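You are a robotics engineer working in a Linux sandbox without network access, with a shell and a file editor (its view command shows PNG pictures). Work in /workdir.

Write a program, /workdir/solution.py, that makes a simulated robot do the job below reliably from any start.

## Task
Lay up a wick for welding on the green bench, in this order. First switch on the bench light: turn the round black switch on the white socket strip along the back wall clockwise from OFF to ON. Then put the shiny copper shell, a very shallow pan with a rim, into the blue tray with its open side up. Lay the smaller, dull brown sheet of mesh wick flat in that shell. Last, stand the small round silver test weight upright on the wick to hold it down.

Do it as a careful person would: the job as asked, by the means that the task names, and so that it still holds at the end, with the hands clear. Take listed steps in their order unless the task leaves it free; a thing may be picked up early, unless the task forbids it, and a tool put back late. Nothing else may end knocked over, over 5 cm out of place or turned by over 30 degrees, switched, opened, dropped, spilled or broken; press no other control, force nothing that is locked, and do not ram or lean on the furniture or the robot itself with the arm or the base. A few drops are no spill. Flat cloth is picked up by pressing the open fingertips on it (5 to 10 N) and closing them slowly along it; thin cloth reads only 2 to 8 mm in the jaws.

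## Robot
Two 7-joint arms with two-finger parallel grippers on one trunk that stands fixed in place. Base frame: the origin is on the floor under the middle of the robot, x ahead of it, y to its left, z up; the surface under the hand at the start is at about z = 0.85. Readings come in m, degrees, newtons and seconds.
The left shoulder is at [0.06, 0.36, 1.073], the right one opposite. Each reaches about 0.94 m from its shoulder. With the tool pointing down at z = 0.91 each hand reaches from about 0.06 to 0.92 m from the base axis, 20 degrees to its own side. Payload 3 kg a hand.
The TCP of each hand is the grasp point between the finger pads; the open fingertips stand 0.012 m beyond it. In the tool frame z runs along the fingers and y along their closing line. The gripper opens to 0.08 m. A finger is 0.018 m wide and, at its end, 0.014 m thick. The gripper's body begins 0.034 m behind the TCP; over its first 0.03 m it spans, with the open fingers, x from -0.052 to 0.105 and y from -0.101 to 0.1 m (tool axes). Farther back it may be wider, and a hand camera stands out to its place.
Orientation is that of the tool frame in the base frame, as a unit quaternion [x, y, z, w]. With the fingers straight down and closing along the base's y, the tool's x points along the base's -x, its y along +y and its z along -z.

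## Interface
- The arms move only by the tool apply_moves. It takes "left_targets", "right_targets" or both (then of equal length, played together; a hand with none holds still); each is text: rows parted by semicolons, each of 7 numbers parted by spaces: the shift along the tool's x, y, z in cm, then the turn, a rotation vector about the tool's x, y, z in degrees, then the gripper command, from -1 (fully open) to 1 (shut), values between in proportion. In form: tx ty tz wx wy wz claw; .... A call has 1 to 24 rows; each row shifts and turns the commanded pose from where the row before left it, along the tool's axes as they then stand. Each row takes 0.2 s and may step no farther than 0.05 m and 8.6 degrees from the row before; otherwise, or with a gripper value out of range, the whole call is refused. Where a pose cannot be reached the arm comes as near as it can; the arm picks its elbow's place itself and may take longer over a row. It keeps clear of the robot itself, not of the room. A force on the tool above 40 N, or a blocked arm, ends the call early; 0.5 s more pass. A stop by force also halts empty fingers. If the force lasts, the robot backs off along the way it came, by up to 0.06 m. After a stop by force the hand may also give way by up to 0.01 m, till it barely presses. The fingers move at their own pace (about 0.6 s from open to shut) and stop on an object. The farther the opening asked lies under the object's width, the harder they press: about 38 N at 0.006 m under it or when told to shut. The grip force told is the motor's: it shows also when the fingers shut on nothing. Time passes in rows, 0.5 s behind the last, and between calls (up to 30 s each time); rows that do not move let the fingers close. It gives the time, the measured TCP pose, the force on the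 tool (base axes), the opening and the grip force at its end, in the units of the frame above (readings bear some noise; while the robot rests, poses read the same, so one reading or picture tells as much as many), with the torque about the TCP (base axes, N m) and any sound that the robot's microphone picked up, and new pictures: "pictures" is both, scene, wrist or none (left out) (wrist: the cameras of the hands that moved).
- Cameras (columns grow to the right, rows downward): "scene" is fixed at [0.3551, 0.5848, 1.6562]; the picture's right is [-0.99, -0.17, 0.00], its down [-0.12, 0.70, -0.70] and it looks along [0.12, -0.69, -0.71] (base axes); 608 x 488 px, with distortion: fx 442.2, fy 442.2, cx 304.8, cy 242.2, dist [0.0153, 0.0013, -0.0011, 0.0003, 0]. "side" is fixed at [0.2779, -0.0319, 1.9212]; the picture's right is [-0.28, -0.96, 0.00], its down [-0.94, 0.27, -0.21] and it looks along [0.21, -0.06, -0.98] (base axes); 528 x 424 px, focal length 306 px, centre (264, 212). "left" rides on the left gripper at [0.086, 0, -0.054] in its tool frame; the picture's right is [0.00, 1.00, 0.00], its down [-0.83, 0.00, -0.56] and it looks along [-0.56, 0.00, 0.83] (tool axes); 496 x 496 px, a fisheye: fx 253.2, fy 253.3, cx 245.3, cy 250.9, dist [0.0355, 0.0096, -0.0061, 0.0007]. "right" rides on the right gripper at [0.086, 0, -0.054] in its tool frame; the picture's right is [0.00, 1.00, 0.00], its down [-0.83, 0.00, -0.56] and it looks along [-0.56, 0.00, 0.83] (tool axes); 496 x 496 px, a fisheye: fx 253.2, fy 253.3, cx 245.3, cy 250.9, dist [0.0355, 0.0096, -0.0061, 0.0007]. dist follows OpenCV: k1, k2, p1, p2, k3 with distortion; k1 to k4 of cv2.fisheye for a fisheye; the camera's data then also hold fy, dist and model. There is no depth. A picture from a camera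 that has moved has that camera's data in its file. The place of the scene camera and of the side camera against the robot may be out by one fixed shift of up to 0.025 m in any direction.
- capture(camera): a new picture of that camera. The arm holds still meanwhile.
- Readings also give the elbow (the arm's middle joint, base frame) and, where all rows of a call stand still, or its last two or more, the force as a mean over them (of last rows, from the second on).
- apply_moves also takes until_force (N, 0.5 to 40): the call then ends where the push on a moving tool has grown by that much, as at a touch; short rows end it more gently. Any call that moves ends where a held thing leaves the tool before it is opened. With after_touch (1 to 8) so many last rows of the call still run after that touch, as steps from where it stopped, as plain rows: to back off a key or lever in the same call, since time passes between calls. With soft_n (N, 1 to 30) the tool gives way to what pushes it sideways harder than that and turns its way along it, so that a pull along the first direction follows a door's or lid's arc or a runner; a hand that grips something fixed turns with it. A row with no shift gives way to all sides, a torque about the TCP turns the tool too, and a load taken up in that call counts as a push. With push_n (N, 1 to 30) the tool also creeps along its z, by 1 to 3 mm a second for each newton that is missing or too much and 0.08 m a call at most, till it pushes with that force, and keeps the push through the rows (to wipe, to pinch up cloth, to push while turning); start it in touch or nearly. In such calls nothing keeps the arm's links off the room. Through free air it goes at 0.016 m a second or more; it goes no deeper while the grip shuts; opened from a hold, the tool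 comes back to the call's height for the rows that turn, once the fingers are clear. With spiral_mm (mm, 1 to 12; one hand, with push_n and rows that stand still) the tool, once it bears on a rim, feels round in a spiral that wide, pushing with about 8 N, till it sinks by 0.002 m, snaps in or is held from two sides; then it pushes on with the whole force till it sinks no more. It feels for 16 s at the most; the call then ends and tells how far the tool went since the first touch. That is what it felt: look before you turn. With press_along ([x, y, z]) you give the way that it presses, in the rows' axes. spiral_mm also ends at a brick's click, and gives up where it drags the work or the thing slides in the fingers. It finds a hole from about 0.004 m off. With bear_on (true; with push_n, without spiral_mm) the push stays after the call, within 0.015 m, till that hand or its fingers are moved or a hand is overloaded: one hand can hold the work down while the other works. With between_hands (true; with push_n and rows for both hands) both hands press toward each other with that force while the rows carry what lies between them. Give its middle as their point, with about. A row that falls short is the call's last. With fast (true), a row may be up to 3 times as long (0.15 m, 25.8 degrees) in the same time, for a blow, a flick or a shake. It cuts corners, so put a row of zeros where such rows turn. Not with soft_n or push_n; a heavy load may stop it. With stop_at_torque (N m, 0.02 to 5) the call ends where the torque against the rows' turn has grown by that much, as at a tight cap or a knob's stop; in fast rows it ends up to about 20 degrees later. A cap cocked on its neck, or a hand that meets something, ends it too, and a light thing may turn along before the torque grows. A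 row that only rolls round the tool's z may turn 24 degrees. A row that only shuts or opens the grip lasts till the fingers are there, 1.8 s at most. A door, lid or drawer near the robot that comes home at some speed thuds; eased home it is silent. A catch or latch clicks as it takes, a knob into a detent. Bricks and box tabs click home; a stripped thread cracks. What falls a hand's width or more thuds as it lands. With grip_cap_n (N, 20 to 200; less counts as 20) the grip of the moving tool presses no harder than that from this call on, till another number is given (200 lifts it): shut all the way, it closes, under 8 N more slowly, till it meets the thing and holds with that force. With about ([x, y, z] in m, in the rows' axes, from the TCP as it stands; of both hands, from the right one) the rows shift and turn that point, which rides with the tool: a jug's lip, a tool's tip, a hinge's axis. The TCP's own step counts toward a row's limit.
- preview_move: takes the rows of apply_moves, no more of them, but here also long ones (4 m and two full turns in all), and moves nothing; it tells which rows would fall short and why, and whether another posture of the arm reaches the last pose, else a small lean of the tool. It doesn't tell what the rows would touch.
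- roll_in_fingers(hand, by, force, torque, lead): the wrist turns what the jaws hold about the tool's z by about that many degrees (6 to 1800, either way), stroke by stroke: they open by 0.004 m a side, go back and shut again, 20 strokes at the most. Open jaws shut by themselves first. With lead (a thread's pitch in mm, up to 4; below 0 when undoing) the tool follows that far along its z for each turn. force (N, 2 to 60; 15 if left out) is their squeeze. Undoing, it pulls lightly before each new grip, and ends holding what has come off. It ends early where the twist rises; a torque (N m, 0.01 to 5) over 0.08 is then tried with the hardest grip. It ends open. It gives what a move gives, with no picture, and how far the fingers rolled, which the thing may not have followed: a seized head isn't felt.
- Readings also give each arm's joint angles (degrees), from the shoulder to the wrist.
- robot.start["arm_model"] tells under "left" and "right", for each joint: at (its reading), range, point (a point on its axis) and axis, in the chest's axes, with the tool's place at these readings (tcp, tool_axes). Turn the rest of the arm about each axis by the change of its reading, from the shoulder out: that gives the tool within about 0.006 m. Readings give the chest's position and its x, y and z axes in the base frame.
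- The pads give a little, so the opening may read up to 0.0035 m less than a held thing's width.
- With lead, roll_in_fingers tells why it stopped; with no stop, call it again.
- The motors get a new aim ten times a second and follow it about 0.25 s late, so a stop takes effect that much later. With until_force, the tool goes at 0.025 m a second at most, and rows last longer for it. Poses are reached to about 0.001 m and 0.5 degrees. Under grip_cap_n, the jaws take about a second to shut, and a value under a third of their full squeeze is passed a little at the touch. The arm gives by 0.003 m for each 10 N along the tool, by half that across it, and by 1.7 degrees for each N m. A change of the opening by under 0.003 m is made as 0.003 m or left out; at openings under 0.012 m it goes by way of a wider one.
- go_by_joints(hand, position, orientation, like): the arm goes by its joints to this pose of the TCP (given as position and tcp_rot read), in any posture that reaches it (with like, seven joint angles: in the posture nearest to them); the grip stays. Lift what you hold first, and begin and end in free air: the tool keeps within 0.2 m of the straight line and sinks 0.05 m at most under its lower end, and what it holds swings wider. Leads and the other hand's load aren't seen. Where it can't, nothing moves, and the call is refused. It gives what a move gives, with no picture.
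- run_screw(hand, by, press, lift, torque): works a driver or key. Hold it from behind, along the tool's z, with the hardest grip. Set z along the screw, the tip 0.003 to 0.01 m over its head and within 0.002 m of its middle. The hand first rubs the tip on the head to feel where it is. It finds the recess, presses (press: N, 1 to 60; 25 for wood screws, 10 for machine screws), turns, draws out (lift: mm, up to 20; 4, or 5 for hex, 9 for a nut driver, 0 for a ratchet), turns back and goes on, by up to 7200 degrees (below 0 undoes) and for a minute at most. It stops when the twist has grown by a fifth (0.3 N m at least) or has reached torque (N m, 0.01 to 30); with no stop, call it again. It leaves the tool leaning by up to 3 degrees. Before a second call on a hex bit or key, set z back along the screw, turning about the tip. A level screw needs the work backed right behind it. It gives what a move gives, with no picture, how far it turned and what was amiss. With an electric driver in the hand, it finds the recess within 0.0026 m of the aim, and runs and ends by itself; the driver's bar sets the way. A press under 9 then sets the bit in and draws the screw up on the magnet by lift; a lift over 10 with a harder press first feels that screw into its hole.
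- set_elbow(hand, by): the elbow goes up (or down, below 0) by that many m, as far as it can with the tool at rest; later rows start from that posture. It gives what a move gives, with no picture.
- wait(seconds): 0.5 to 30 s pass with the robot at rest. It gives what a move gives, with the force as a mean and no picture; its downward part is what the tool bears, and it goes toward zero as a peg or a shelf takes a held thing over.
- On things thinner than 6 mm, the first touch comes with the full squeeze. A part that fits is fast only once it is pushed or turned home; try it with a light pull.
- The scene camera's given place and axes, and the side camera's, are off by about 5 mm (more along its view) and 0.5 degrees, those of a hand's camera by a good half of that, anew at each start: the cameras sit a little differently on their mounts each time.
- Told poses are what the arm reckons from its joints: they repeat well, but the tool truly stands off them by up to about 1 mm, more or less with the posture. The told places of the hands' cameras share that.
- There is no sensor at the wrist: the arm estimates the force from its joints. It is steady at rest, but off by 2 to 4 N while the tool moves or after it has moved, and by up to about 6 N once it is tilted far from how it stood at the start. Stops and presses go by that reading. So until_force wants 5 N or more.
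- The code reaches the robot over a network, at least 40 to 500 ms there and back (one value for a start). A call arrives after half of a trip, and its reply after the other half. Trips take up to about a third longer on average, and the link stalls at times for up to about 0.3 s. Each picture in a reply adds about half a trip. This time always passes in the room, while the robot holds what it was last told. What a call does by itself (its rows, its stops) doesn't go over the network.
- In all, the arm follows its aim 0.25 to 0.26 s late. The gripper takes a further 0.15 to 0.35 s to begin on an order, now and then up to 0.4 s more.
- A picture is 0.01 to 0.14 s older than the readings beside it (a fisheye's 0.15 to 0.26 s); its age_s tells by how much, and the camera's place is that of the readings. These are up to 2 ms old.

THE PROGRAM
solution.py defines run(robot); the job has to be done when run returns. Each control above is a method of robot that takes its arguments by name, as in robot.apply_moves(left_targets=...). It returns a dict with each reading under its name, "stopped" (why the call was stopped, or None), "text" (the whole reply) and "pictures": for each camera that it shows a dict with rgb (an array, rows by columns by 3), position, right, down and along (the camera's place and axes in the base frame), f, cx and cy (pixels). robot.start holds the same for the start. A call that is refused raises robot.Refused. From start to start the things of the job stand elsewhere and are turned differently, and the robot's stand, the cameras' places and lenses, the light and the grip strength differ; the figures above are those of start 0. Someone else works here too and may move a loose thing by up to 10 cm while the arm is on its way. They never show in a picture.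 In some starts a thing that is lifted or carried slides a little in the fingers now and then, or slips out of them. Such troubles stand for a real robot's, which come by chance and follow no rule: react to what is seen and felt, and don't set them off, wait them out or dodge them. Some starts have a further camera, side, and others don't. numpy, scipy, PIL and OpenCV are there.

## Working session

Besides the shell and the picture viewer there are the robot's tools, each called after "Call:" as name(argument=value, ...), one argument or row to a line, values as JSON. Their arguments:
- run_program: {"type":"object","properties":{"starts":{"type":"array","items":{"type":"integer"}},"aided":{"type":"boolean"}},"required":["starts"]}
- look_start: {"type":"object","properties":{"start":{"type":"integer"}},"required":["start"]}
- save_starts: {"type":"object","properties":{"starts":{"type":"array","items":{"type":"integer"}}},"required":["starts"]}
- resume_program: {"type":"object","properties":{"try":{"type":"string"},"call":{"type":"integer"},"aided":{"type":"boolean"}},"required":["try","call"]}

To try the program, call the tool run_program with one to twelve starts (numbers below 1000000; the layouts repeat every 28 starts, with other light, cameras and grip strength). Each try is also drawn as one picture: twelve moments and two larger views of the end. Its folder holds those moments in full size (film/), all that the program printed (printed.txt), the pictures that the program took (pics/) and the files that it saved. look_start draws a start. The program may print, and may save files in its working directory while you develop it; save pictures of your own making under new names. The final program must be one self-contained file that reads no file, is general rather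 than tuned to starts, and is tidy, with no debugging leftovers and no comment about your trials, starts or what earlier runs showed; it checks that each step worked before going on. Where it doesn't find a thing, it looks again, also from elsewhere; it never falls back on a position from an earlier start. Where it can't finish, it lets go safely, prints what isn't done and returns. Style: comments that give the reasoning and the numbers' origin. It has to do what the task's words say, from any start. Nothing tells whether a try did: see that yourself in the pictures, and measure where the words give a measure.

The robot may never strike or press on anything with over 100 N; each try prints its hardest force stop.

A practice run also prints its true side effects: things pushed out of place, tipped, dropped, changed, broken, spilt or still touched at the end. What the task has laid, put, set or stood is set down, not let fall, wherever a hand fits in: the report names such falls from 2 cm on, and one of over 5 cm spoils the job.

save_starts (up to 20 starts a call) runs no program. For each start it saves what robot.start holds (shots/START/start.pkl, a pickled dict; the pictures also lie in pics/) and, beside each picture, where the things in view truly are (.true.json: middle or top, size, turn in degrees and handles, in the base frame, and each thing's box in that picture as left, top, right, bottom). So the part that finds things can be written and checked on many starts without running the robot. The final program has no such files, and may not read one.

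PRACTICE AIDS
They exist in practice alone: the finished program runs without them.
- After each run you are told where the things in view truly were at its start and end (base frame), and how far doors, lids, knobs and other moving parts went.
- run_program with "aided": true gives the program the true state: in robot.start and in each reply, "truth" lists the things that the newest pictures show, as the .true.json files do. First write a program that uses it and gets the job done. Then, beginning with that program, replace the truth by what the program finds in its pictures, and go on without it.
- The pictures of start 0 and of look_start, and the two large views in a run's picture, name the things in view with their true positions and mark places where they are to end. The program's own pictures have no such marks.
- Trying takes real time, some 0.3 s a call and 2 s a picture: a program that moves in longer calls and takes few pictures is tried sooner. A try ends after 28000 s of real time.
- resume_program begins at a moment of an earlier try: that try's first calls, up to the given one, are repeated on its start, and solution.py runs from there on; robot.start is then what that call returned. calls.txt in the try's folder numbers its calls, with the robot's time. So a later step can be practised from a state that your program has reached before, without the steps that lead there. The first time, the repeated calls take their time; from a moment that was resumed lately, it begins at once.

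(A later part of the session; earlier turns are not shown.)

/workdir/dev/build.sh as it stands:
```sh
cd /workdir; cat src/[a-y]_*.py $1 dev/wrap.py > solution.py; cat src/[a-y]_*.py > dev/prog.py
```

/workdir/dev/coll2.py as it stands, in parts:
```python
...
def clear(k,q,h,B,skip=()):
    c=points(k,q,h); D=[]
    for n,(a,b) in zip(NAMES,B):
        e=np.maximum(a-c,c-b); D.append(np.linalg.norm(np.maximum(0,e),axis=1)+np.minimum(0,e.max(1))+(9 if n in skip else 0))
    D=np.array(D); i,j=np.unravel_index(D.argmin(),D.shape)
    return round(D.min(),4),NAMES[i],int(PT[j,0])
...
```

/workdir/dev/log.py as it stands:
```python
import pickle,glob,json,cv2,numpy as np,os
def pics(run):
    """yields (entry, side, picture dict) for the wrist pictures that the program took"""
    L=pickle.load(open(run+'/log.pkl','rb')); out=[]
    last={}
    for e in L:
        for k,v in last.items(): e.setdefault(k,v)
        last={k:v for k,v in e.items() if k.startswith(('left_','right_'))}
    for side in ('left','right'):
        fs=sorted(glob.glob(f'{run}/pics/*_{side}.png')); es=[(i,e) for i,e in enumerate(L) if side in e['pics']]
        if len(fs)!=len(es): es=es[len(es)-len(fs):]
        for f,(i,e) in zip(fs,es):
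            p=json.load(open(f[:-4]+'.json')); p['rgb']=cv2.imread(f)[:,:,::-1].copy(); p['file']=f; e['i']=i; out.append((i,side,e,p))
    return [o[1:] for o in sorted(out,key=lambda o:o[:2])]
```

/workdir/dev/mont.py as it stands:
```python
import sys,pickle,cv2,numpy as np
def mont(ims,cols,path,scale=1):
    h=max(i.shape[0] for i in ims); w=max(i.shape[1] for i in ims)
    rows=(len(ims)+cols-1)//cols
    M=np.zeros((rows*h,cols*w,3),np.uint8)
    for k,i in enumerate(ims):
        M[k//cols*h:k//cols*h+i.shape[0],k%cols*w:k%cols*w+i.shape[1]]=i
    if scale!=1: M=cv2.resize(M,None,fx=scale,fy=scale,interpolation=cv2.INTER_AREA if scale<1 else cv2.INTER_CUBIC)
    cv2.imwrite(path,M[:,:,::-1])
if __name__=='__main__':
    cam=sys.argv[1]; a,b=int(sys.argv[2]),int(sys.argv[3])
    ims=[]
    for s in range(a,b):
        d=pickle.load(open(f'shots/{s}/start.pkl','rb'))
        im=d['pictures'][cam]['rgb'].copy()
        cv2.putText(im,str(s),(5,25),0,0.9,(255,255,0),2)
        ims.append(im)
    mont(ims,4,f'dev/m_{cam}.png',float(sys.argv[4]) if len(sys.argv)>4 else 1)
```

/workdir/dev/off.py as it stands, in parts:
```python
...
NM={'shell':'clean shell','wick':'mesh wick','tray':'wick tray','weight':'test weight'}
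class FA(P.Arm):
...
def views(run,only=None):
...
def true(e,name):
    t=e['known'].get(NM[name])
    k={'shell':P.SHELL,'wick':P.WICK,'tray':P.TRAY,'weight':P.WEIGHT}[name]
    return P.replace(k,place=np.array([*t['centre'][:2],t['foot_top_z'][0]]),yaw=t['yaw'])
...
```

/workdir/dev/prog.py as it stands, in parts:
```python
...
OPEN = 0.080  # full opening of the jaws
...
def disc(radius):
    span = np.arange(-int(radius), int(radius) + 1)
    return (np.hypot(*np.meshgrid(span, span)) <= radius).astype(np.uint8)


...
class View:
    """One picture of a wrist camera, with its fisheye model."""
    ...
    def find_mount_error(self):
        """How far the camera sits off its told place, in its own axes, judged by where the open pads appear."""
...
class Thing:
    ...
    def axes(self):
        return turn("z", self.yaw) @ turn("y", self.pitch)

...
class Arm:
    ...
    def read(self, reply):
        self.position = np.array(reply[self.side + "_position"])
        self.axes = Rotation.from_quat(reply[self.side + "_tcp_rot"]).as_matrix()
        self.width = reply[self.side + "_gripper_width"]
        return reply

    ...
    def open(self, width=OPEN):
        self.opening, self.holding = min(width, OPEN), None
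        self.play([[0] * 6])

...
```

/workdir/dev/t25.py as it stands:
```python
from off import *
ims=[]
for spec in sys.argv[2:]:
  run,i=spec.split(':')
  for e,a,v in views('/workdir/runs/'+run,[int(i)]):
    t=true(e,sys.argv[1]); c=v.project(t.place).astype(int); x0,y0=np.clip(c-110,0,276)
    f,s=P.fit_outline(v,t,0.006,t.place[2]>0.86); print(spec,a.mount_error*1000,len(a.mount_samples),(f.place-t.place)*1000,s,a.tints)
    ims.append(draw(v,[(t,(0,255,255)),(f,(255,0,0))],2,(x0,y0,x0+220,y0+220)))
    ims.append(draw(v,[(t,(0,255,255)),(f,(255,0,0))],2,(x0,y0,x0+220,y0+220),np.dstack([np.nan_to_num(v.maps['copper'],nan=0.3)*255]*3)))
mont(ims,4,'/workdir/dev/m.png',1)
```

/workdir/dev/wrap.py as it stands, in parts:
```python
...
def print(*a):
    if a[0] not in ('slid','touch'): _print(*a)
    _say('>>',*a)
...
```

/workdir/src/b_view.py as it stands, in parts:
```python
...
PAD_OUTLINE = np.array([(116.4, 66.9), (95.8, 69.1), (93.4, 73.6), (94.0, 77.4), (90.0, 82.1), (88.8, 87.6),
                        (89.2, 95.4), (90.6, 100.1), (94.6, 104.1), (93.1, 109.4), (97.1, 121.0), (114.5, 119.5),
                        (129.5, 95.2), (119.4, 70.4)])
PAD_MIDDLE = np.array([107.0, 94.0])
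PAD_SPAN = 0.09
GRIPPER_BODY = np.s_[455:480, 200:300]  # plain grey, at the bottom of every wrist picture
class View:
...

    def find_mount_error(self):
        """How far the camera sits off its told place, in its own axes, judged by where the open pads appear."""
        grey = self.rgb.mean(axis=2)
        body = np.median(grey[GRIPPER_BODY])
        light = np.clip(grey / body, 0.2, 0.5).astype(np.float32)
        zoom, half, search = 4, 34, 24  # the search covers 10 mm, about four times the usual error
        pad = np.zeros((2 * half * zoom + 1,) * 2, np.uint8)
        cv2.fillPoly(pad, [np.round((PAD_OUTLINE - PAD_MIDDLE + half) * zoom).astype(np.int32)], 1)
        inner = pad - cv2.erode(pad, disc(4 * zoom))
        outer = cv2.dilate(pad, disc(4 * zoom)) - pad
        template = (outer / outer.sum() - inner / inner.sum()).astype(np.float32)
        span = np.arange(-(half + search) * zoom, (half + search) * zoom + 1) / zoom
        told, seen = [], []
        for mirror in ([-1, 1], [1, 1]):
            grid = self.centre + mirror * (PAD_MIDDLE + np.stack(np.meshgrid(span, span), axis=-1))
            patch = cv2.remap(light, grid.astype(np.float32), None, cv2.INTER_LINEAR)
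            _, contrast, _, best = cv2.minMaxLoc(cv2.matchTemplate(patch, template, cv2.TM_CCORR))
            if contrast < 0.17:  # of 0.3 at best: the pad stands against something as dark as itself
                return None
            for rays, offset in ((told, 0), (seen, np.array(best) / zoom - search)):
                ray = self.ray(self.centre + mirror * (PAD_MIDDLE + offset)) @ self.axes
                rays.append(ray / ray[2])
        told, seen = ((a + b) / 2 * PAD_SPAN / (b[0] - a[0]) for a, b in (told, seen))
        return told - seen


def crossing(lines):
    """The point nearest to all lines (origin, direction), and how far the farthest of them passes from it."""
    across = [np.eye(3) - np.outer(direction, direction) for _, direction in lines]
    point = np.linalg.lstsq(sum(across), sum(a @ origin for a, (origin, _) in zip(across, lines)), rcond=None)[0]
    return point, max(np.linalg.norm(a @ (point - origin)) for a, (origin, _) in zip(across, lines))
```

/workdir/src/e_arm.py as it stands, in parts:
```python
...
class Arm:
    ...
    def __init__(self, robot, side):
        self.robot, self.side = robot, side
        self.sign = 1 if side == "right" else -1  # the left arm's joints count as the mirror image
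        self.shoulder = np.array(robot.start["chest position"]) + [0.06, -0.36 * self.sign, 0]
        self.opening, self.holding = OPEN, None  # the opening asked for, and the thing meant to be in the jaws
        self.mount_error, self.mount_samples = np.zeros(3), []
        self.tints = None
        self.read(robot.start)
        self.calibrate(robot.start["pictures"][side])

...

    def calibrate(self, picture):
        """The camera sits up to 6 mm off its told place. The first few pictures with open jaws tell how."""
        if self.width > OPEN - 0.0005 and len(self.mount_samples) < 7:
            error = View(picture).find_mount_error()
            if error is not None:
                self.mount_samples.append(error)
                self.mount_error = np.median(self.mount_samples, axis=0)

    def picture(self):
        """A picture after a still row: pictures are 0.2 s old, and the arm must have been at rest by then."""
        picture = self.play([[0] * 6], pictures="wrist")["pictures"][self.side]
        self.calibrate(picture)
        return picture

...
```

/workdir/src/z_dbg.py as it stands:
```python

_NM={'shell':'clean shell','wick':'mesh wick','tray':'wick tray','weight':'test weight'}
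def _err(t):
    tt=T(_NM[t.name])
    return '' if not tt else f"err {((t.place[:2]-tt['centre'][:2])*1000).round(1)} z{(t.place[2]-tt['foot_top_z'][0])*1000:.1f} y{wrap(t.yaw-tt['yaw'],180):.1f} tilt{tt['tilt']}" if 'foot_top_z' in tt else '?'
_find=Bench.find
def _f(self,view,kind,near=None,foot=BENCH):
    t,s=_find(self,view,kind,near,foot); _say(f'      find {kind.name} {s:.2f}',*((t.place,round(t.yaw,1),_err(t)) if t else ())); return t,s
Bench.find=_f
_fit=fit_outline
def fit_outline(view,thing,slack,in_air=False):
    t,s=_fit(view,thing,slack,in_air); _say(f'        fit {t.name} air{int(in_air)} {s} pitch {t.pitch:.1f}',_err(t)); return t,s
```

View /workdir/dev/m.png

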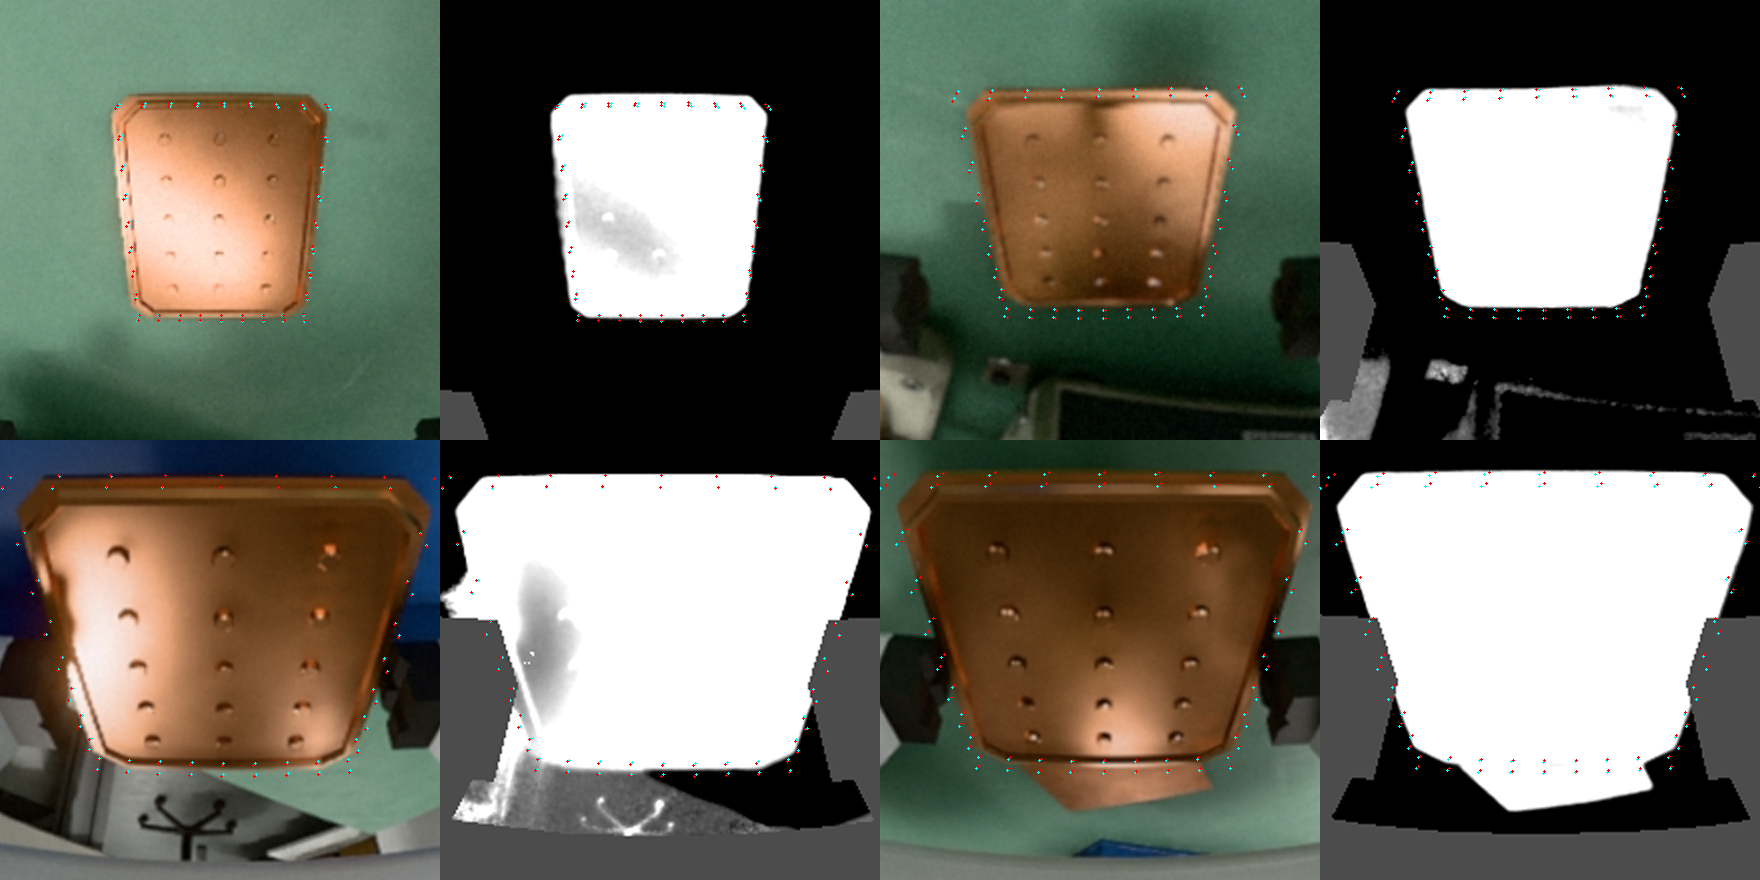

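```bash
cd /workdir/dev; cat > t26.py <<'E'
from off import *
import glob,re
src=open('prog.py').read()
ims=[]
mm=cv2.minMaxLoc; rec=[]
def spy(a): r=mm(a); rec.append(round(r[1],2)); return r
cv2.minMaxLoc=spy
for run in sorted(glob.glob('/workdir/runs/012_*')):
  out={'left':[],'right':[]}
  for side,e,p in pics(run):
    if e[side+'_gripper_width']<0.0795 or len(out[side])>=7: continue
    for k in('position','right','down','along'): p[k]=np.array(p[k])
    rec.clear(); v=P.View(p); r=v.find_mount_error(); out[side].append(min(rec))
    if run[-2:] in('t9','12') and side=='right' and len(out[side])in(1,3,4): ims.append(p['rgb'][280:,60:436])
  print(run[-8:],out)
mont(ims,3,'/workdir/dev/m.png',1.5)
E
python3 t26.py
```

```text
_start11 {'left': [0.23, 0.25, 0.19, 0.2, 0.21, 0.25, 0.24], 'right': [0.21, 0.24, 0.16, 0.18, 0.18, 0.15, 0.13]}
_start12 {'left': [0.23, 0.24, 0.19, 0.2, 0.2, 0.25, 0.25], 'right': [0.14, 0.15, 0.1, 0.13, 0.15, 0.12, 0.12]}
2_start2 {'left': [0.23, 0.23, 0.19, 0.2, 0.19, 0.22], 'right': [0.23, 0.25, 0.18, 0.19, 0.22, 0.18, 0.14]}
2_start3 {'left': [0.22, 0.23, 0.18, 0.19, 0.19, 0.22, 0.21], 'right': [0.23, 0.26, 0.18, 0.18]}
2_start4 {'left': [0.14, 0.18, 0.15, 0.15, 0.15, 0.17, 0.18], 'right': [0.24, 0.23, 0.19, 0.09, 0.17, 0.17, 0.15]}
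2_start5 {'left': [0.23, 0.25, 0.2, 0.2, 0.2, 0.24, 0.24], 'right': [0.18, 0.22, 0.16, 0.24, 0.24, 0.19, 0.15]}
2_start8 {'left': [0.22, 0.24, 0.19, 0.21, 0.2, 0.25, 0.22], 'right': [0.21, 0.25, 0.16, 0.16, 0.17, 0.15, 0.13]}
2_start9 {'left': [0.23, 0.24, 0.19, 0.2, 0.2, 0.24, 0.24], 'right': [0.13, 0.16, 0.14, 0.08, 0.08, 0.14, 0.08]}
```

View /workdir/dev/m.png

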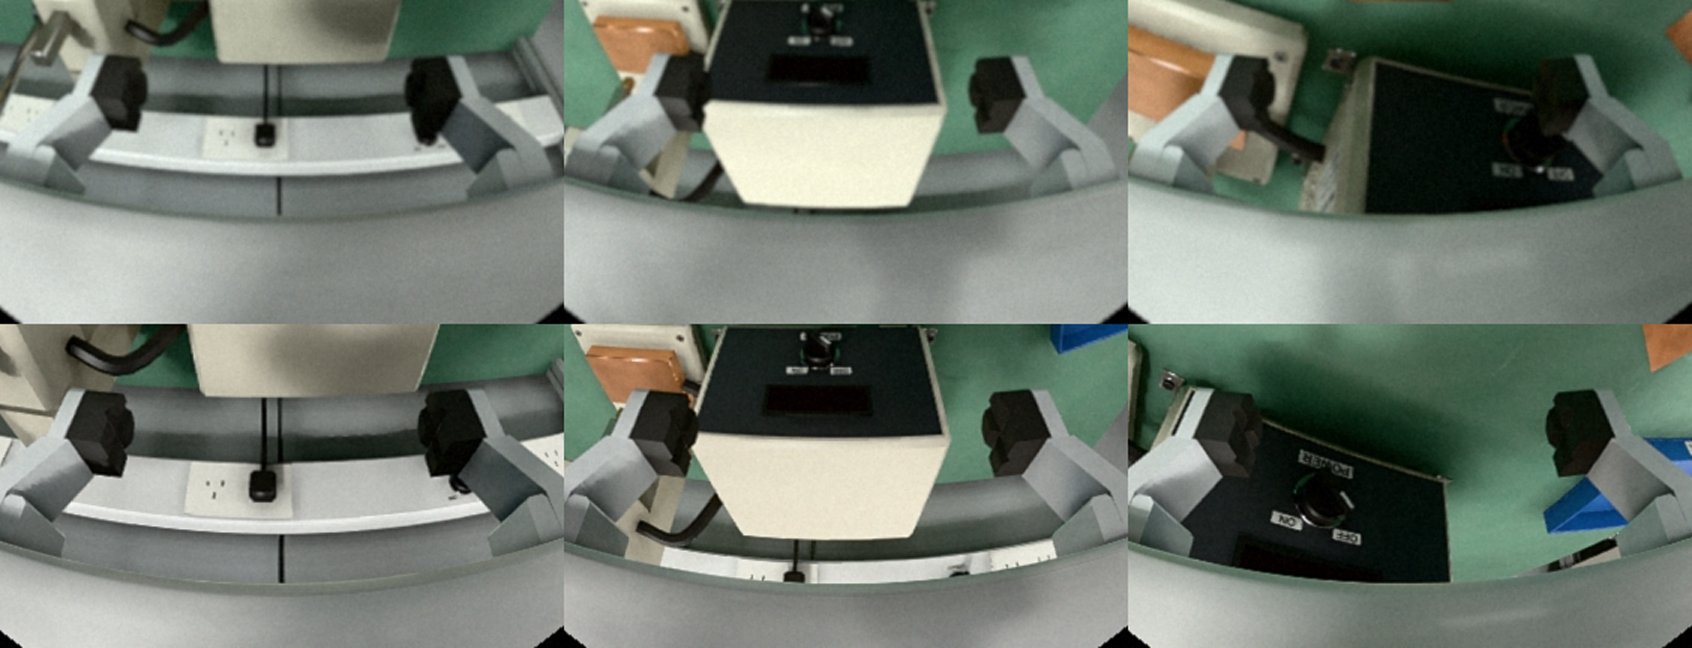

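```bash
cd /workdir; python3 - <<'E'
p='src/b_view.py'; s=open(p).read()
a=s.index('    def find_mount_error'); b=s.index('def crossing')
s=s[:a]+'''    def lightness(self):
        """From 0 for the black pads to 1 for anything half as bright as the gripper's body."""
        grey = self.rgb.mean(axis=2)
        return np.clip((grey / np.median(grey[GRIPPER_BODY]) - 0.2) / 0.3, 0, 1).astype(np.float32)

    def find_mount_error(self, lightness):
        """How far the camera sits off its told place, in its own axes, judged by where the open pads appear."""
        zoom, half, search = 4, 34, 24  # the search covers 10 mm, about four times the usual error
        pad = np.zeros((2 * half * zoom + 1,) * 2, np.uint8)
        cv2.fillPoly(pad, [np.round((PAD_OUTLINE - PAD_MIDDLE + half) * zoom).astype(np.int32)], 1)
        inner = pad - cv2.erode(pad, disc(4 * zoom))
        outer = cv2.dilate(pad, disc(4 * zoom)) - pad
        template = (outer / outer.sum() - inner / inner.sum()).astype(np.float32)
        span = np.arange(-(half + search) * zoom, (half + search) * zoom + 1) / zoom
        size = 1.0  # of the pads in this picture, known after the first round
        for _ in range(2):
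            told, seen = [], []
            for mirror in ([-1, 1], [1, 1]):
                grid = self.centre + mirror * (PAD_MIDDLE + size * np.stack(np.meshgrid(span, span), axis=-1))
                patch = cv2.remap(lightness, grid.astype(np.float32), None, cv2.INTER_LINEAR)
                best = cv2.minMaxLoc(cv2.matchTemplate(patch, template, cv2.TM_CCORR))[3]
                for rays, offset in ((told, 0), (seen, size * (np.array(best) / zoom - search))):
                    ray = self.ray(self.centre + mirror * (PAD_MIDDLE + offset)) @ self.axes
                    rays.append(ray / ray[2])
            told, seen = ((a + b) / 2 * PAD_SPAN / (b[0] - a[0]) for a, b in (told, seen))
            size = np.linalg.norm(told) / np.linalg.norm(seen)
        return told - seen


'''+s[b:]
open(p,'w').write(s)
p='src/e_arm.py'; s=open(p).read()
a=s.index('    def calibrate'); b=s.index('    def picture')
s=s[:a]+'''    def calibrate(self, picture):
        """The camera sits up to 8 mm off its told place. The first pictures with open jaws tell how.

        They are averaged, so that the pads stand out even if one has something black behind it.
        """
        if self.width > OPEN - 0.0005 and len(self.pad_pictures) < 10:
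            view = View(picture)
            self.pad_pictures.append(view.lightness())
            self.mount_error = view.find_mount_error(np.mean(self.pad_pictures, axis=0))

'''+s[b:]
s=s.replace("self.mount_error, self.mount_samples = np.zeros(3), []","self.mount_error, self.pad_pictures = np.zeros(3), []")
open(p,'w').write(s)
E
sed -i 's/mount_samples/pad_pictures/' dev/off.py dev/t25.py; sh dev/build.sh src/z_dbg.py; cd dev; cat > t27.py <<'E'
from off import *
import glob
allr=[]
for run in sorted(glob.glob(sys.argv[1])):
  if not glob.glob(run+'/log.pkl'): continue
  A={s:FA(s) for s in('left','right')}; out={'left':[],'right':[]}
  for side,e,p in pics(run):
    for k in('position','right','down','along'): p[k]=np.array(p[k])
    A[side].read(e); n=len(A[side].pad_pictures); A[side].calibrate(p)
    if len(A[side].pad_pictures)>n: out[side].append(A[side].mount_error*1000)
  res={'left':[],'right':[]}
  for e,a,v in views(run):
    for name in('shell','wick'):
        if not any(t['name']==NM[name] for t in e.get('truth',[])) or a.position[2]>0.91 or a.width<0.0695: continue
        t=true(e,name)
        if np.linalg.norm(t.place[:2]-a.position[:2])>0.03 or t.place[2]>0.851: continue
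        f,s=P.fit_outline(v,t,0.006,True)
        ax=v.axes[:,1]*[1,1,0]; ax/=np.linalg.norm(ax); d=(f.place-t.place)*1000
        res[a.side].append([d@ax,d@np.cross(P.UP,ax),d[2],f.pitch*np.sign(t.axes[:,0]@ax)])
  for s in out:
    o=np.array(out[s]); r=np.mean(res[s],0).round(1) if res[s] else ''
    if res[s]: allr.append(r)
    print(run[-8:],s[0],len(o),o[-1].round(1),'dev',np.abs(o-o[-1]).max(1).round(1),r)
print(np.mean(allr,0),np.std(allr,0))
E
python3 t27.py '/workdir/runs/01[12]_*'
```

```text
1_start0 l 10 [-3.5 -1.8  4.1] dev [0.1 0.1 0.1 0.3 0.3 0.3 0.1 0.  0.  0. ] [-1.5 -0.9 -0.5  1. ]
1_start0 r 8 [-1.8  2.   3.2] dev [0.1 0.1 0.2 0.1 0.1 0.  0.  0. ] [-1.5 -0.9 -0.7  0.2]
1_start1 l 10 [ 4.3 -1.  -0.5] dev [0.1 0.1 0.1 0.3 0.3 0.1 0.1 0.  0.  0. ] [-1.   0.  -0.2  0.6]
1_start1 r 10 [0.5 0.9 1.6] dev [0.1 0.1 0.  0.  0.  0.  0.  0.  0.  0. ] 
_start10 l 10 [1.9 2.  2.7] dev [0.2 0.1 0.1 0.1 0.1 0.  0.  0.  0.  0. ] [-1.  -0.2  0.1  1. ]
_start10 r 10 [ 0.8  1.8 -3.9] dev [0.1 0.3 0.1 0.1 0.  0.  0.1 0.1 0.1 0. ] [ 1.1 -0.5 -0.5 -0.4]
_start11 l 10 [ 2.5 -0.4  0.8] dev [0.1 0.1 0.1 0.1 0.1 0.  0.  0.  0.  0. ] [ 0.4 -0.9 -0.3 -0.1]
_start11 r 8 [ 2.6  2.6 -0.5] dev [0.2 0.3 0.2 0.2 0.  0.  0.  0. ] [-0.2  0.9 -0.3 -0.5]
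_start12 l 7 [ 1.8  2.3 -0.1] dev [0.1 0.1 0.1 0.3 0.3 0.  0. ] 
_start12 r 10 [ 0.7 -0.6 -5. ] dev [0.2 0.2 0.2 0.2 0.2 0.1 0.1 0.1 0.  0. ] [-0.7  0.5 -0.5  0.2]
2_start2 l 6 [-0.4  0.4  3.3] dev [0.2 0.3 0.1 0.1 0.1 0. ] 
2_start2 r 7 [ 0.6  2.8 -0.5] dev [0.1 0.3 0.1 0.  0.  0.  0. ] [ 0.5  0.9 -0.8 -0.4]
2_start3 l 10 [ 2.2 -0.5 -1.2] dev [0.1 0.1 0.1 0.3 0.3 0.3 0.3 0.1 0.1 0. ] [-0.7  0.6 -0.  -0.2]
2_start3 r 4 [2.1 2.5 0.6] dev [0.1 0.1 0.  0. ] 
2_start4 l 7 [ 1.2  0.3 -5.9] dev [0.2 0.1 0.  0.1 0.3 0.1 0. ] 
2_start4 r 10 [-1.8 -0.9  0.8] dev [0.3 0.1 0.3 0.3 0.1 0.  0.  0.1 0.1 0. ] [-0.2  0.4 -0.8 -0.4]
2_start5 l 7 [1.5 1.3 0. ] dev [0.1 0.1 0.1 0.  0.1 0.  0. ] 
2_start5 r 10 [-3.2  2.6  0.7] dev [0.1 0.  0.1 0.1 0.1 0.  0.  0.  0.  0. ] [-1.   0.3 -0.8  0.5]
2_start8 l 10 [1.6 1.  0.9] dev [0.1 0.1 0.1 0.1 0.1 0.1 0.1 0.1 0.1 0. ] [ 0.6  0.4 -0.9  0.1]
2_start8 r 7 [-1.   1.3 -1.8] dev [0.1 0.1 0.1 0.1 0.1 0.  0. ] 
2_start9 l 7 [-4.3 -5.5  3.7] dev [0. 0. 0. 0. 0. 0. 0.] 
2_start9 r 8 [ 0.8 -0.2  8. ] dev [0.1 0.  0.1 0.  0.  0.  0.  0. ] 
[-0.4     0.0462 -0.4769  0.1231] [0.8067 0.6405 0.3092 0.5025]
```

```bash
cd /workdir; cat > solution.py <<'E'
import numpy as np
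def run(robot):
    def m(rows,**k):
        r=robot.apply_moves(right_targets=rows,**k); return r
    def say(t,r): print(t,np.round(r['right_position'][2],4),np.round(r['right_ft_force']),np.round(r['right_moment'],2),r['right_gripper_width'],r['right_gripper_force'],(r['stopped'] or '')[:50])
    for dz in (0.15,0.25,0.08,0.0):
        r=m(f"0 0 {dz} 0 0 0 -0.75"); say(f'press {dz}',r)
        r=m("0 0 0 0 0 0 -0.1",grip_cap_n=20); say(' shut',r)
        r=m("0 0 -0.5 0 0 0 -0.1",pictures='wrist'); say(' lift',r); print('  ',[(t['centre'],t['tilt']) for t in r['truth'] if t['name']=='mesh wick'])
        r=m("; ".join(["0 0 0.07 0 0 0 -0.1"]*14),until_force=5)
        r=m("0 0 0 0 0 0 -0.75")
        r=m("0 0 -0.5 0 0 0 -0.75")
        r=m("; ".join(["0 0 0.07 0 0 0 -0.75"]*14),until_force=5); say(' touch',r)
E
```

```text
(no output)
```

Call:
resume_program(
  try="012_start4",
  call=100,
  aided=true,
)

```text
start 4: the program ran to its end; ended at 216 s after 28 calls; force stops 0; side effects: none; picture: runs/014_start4/film.png
truly, at the start (base frame, m): wick bench light switch middle [0.929, 0.03, 1.05], turned to 0.0 degrees (shut 0.0, open 90.0); clean shell middle [0.427, -0.253, 0.852], turned 73.0 degrees; wick tray top [0.501, 0.073, 0.854], turned -65.0 degrees; mesh wick middle [0.28, 0.131, 0.851], turned -72.0 degrees; test weight middle [0.473, 0.249, 0.872], turned 20.0 degrees; spot welder lever middle [0.674, -0.451, 1.172], turned to -0.0 degrees (shut 0.0, open 75.0); spot welder ram middle [0.635, -0.4, 1.049], slid to -0.0 (shut 0.0, open 0.04); spot welder power switch middle [0.548, -0.17, 0.91], turned to 0.0 degrees (shut 0.0, open 90.0); mesh roll middle [0.76, -0.041, 1.6], turned -87.0 degrees; wick tray middle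 [0.501, 0.073, 0.864], turned -65.0 degrees; mesh roll middle [0.76, 0.066, 1.6], turned -90.0 degrees
truly, at the end (base frame, m): wick bench light switch middle [0.929, 0.03, 1.05], turned to 90.0 degrees (shut 0.0, open 90.0); clean shell middle [0.5, 0.072, 0.856], turned 25.0 degrees; wick tray top [0.502, 0.072, 0.854], turned -65.0 degrees; mesh wick middle [0.282, 0.131, 0.851], turned -72.0 degrees; test weight middle [0.473, 0.249, 0.872], turned 20.0 degrees; wick tray middle [0.502, 0.072, 0.864], turned -65.0 degrees; spot welder power switch middle [0.548, -0.17, 0.91], turned to 0.0 degrees (shut 0.0, open 90.0)
truly, parts that move: wick bench light switch turns from 0 (shut) to 90 (open) degrees: 0 at the start, 0 to 90 on the way, 90 at the end; spot welder lever turns from 0 (shut) to 75 (open) degrees: -0 at the start, -0 to -0 on the way, -0 at the end; spot welder ram slides from 0 (shut) to 40 (open) mm: -0 at the start, -0 to -0 on the way, -0 at the end; spot welder power switch turns from 0 (shut) to 90 (open) degrees: 0 at the start, 0 to 0 on the way, 0 at the end
press 0.15 0.8622 [-1.  2.  3.] [-0.22 -0.07  0.15] 0.0699 0.1 
 shut 0.862 [-1.  2.  5.] [-0.26 -0.02  0.09] 0.0551 16.6 
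 lift 0.8657 [-1.  1. -0.] [-0.13 -0.05 -0.02] 0.0551 17.3 
   [([0.28, 0.131, 0.855], 0)]
 touch 0.862 [ 1.  1. -0.] [-0.01  0.16  0.01] 0.0701 0.3 stopped in row 11 (right hand): the force on the t
press 0.25 0.862 [2. 1. 3.] [-0.06  0.26  0.01] 0.0699 0.0 
 shut 0.862 [1. 1. 8.] [-0.16  0.15 -0.02] 0.0551 16.8 
 lift 0.8638 [-3.  2.  0.] [-0.24 -0.35 -0.13] 0.0551 16.3 
   [([0.28, 0.13, 0.853], 0)]
 touch 0.8622 [-1.  4.  2.] [-0.34 -0.06  0.01] 0.0701 0.1 stopped in row 9 (right hand): the force on the to
press 0.08 0.8622 [-2.  6.  4.] [-0.31 -0.16  0.08] 0.0701 0.1 
 shut 0.8622 [-1.  1.  7.] [ 0.06 -0.31 -0.05] 0.0551 17.0 
 lift 0.8659 [-0.  1.  2.] [-0.03 -0.04 -0.19] 0.0551 16.8 
   [([0.28, 0.13, 0.855], 0)]
 touch 0.8621 [-1.  4.  2.] [-0.29 -0.06  0.13] 0.0701 0.1 stopped in row 11 (right hand): the force on the t
press 0.0 0.8621 [-2.  4.  2.] [-0.29 -0.08  0.13] 0.0701 0.1 
 shut 0.8623 [-1.  3.  2.] [-0.24 -0.09  0.08] 0.0551 16.8 
 lift 0.8671 [-2.  0.  0.] [ 0.09 -0.18  0.01] 0.0452 0.1 stopped in row 1 (right hand): the held thing left
   [([0.282, 0.131, 0.851], 0)]
 touch 0.8623 [-1.  1.  2.] [-0.13  0.04  0.1 ] 0.0703 0.0 stopped in row 13 (right hand): the force on the t
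```

```bash
cd /workdir && ls src dev && wc -l src/*.py && cat src/a_head.py src/b_view.py
```

```text
dev:
__pycache__
build.sh
coll.py
coll2.py
e1.py
e2.py
e3.py
e4.py
e5.py
e6.py
geo.py
held.py
lib0.py
log.py
m.png
m_left.png
m_right.png
m_scene.png
m_side.png
mont.py
mp.py
off.py
prog.py
summ.py
t1.py
t10.py
t11.py
t12.py
t13.py
t14.py
t15.py
t16.py
t17.py
t18.py
t19.py
t2.py
t20.py
t21.py
t22.py
t23.py
t23b.py
t24.py
t25.py
t26.py
t27.py
t3.py
t4.py
t5.py
t6.py
t7.py
t8.py
t9.py
tr.sh
why.sh
wrap.py
x_grip.py

src:
a_head.py
b_view.py
c_knob.py
d_things.py
e_arm.py
f_switch.py
g_bench.py
h_job.py
z_collect.py
z_dbg.py
   43 src/a_head.py
   83 src/b_view.py
   69 src/c_knob.py
  199 src/d_things.py
  142 src/e_arm.py
   88 src/f_switch.py
  119 src/g_bench.py
  285 src/h_job.py
   16 src/z_collect.py
   12 src/z_dbg.py
 1056 total
"""Lay up a wick for welding: light on, shell into the tray, wick into the shell, weight on the wick.

Everything is found with the two wrist cameras. Each thing is measured again right before it is gripped or
covered, and each step is checked in a new picture before the next one begins. Lengths are in metres, angles
in degrees, places in the robot's base frame.
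"""
import itertools
from dataclasses import dataclass, replace

import cv2
import numpy as np
from scipy import ndimage
from scipy.optimize import least_squares
from scipy.spatial.transform import Rotation

BENCH = 0.850  # height of the bench top
TIP = 0.012  # the fingertips stand this far beyond the TCP
OPEN = 0.080  # full opening of the jaws
UP = np.array([0.0, 0.0, 1.0])


class Trouble(Exception):
    """A step has gone wrong, or can't be done as planned."""


def turn(axis, degrees):
    return Rotation.from_euler(axis, degrees, degrees=True).as_matrix()


def stance(yaw, pitch=90.0, roll=0.0):
    """Tool axes with the fingers `pitch` below the level, heading `yaw`, rolled clockwise by `roll`."""
    return turn("z", yaw) @ turn("y", pitch - 90) @ np.diag([-1.0, 1.0, -1.0]) @ turn("z", roll)


def wrap(degrees, period=360.0):
    return (degrees + period / 2) % period - period / 2


def disc(radius):
    span = np.arange(-int(radius), int(radius) + 1)
    return (np.hypot(*np.meshgrid(span, span)) <= radius).astype(np.uint8)


# ---------------------------------------------------------------------------------------------- pictures

# Outline of one black finger pad with the jaws fully open, in pixels from the picture's centre, for a camera
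# that sits exactly as drawn. The other pad is its mirror image. The pads' middles are 0.09 m apart.
PAD_OUTLINE = np.array([(116.4, 66.9), (95.8, 69.1), (93.4, 73.6), (94.0, 77.4), (90.0, 82.1), (88.8, 87.6),
                        (89.2, 95.4), (90.6, 100.1), (94.6, 104.1), (93.1, 109.4), (97.1, 121.0), (114.5, 119.5),
                        (129.5, 95.2), (119.4, 70.4)])
PAD_MIDDLE = np.array([107.0, 94.0])
PAD_SPAN = 0.09
GRIPPER_BODY = np.s_[455:480, 200:300]  # plain grey, at the bottom of every wrist picture


class View:
    """One picture of a wrist camera, with its fisheye model."""

    def __init__(self, picture, mount_error=(0, 0, 0)):
        self.rgb = picture["rgb"].astype(np.float32)
        self.axes = np.array([picture["right"], picture["down"], picture["along"]], float).T
        self.origin = picture["position"] + self.axes @ mount_error
        self.focal = np.array([picture["f"], picture["fy"]])
        self.centre = np.array([picture["cx"], picture["cy"]])
        self.lens = [*picture["dist"][::-1], 1.0]

    def project(self, points):
        local = (points - self.origin) @ self.axes
        off_axis = np.linalg.norm(local[..., :2], axis=-1) + 1e-12
        angle = np.arctan2(off_axis, local[..., 2])
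        scale = angle * np.polyval(self.lens, angle ** 2) / off_axis
        return local[..., :2] * scale[..., None] * self.focal + self.centre

    def ray(self, pixel):
        flat = (pixel - self.centre) / self.focal
        angle = bent = np.linalg.norm(flat) + 1e-12
        for _ in range(6):
            angle = bent / np.polyval(self.lens, angle ** 2)
        return self.axes @ np.append(flat / bent * np.sin(angle), np.cos(angle))

    def sample(self, image, points):
        """The values of an image of this view at a grid of points in the room."""
        pixels = self.project(points).astype(np.float32)
        return cv2.remap(image, pixels, None, cv2.INTER_LINEAR, borderValue=np.nan)

    def tints(self):
        """Red and blue against green, as logarithms: shade leaves them alone, a colour cast only shifts them."""
        level = np.log(cv2.GaussianBlur(self.rgb, (0, 0), 0.6) + 8)
        return level[..., [0, 2]] - level[..., [1]]

    def lightness(self):
        """From 0 for the black pads to 1 for anything half as bright as the gripper's body."""
        grey = self.rgb.mean(axis=2)
        return np.clip((grey / np.median(grey[GRIPPER_BODY]) - 0.2) / 0.3, 0, 1).astype(np.float32)

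    def find_mount_error(self, lightness):
        """How far the camera sits off its told place, in its own axes, judged by where the open pads appear."""
        zoom, half, search = 4, 34, 24  # the search covers 10 mm, about four times the usual error
        pad = np.zeros((2 * half * zoom + 1,) * 2, np.uint8)
        cv2.fillPoly(pad, [np.round((PAD_OUTLINE - PAD_MIDDLE + half) * zoom).astype(np.int32)], 1)
        inner = pad - cv2.erode(pad, disc(4 * zoom))
        outer = cv2.dilate(pad, disc(4 * zoom)) - pad
        template = (outer / outer.sum() - inner / inner.sum()).astype(np.float32)
        span = np.arange(-(half + search) * zoom, (half + search) * zoom + 1) / zoom
        size = 1.0  # of the pads in this picture, known after the first round
        for _ in range(2):
            told, seen = [], []
            for mirror in ([-1, 1], [1, 1]):
                grid = self.centre + mirror * (PAD_MIDDLE + size * np.stack(np.meshgrid(span, span), axis=-1))
                patch = cv2.remap(lightness, grid.astype(np.float32), None, cv2.INTER_LINEAR)
                best = cv2.minMaxLoc(cv2.matchTemplate(patch, template, cv2.TM_CCORR))[3]
                for rays, offset in ((told, 0), (seen, size * (np.array(best) / zoom - search))):
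                    ray = self.ray(self.centre + mirror * (PAD_MIDDLE + offset)) @ self.axes
                    rays.append(ray / ray[2])
            told, seen = ((a + b) / 2 * PAD_SPAN / (b[0] - a[0]) for a, b in (told, seen))
            size = np.linalg.norm(told) / np.linalg.norm(seen)
        return told - seen


def crossing(lines):
    """The point nearest to all lines (origin, direction), and how far the farthest of them passes from it."""
    across = [np.eye(3) - np.outer(direction, direction) for _, direction in lines]
    point = np.linalg.lstsq(sum(across), sum(a @ origin for a, (origin, _) in zip(across, lines)), rcond=None)[0]
    return point, max(np.linalg.norm(a @ (point - origin)) for a, (origin, _) in zip(across, lines))
```

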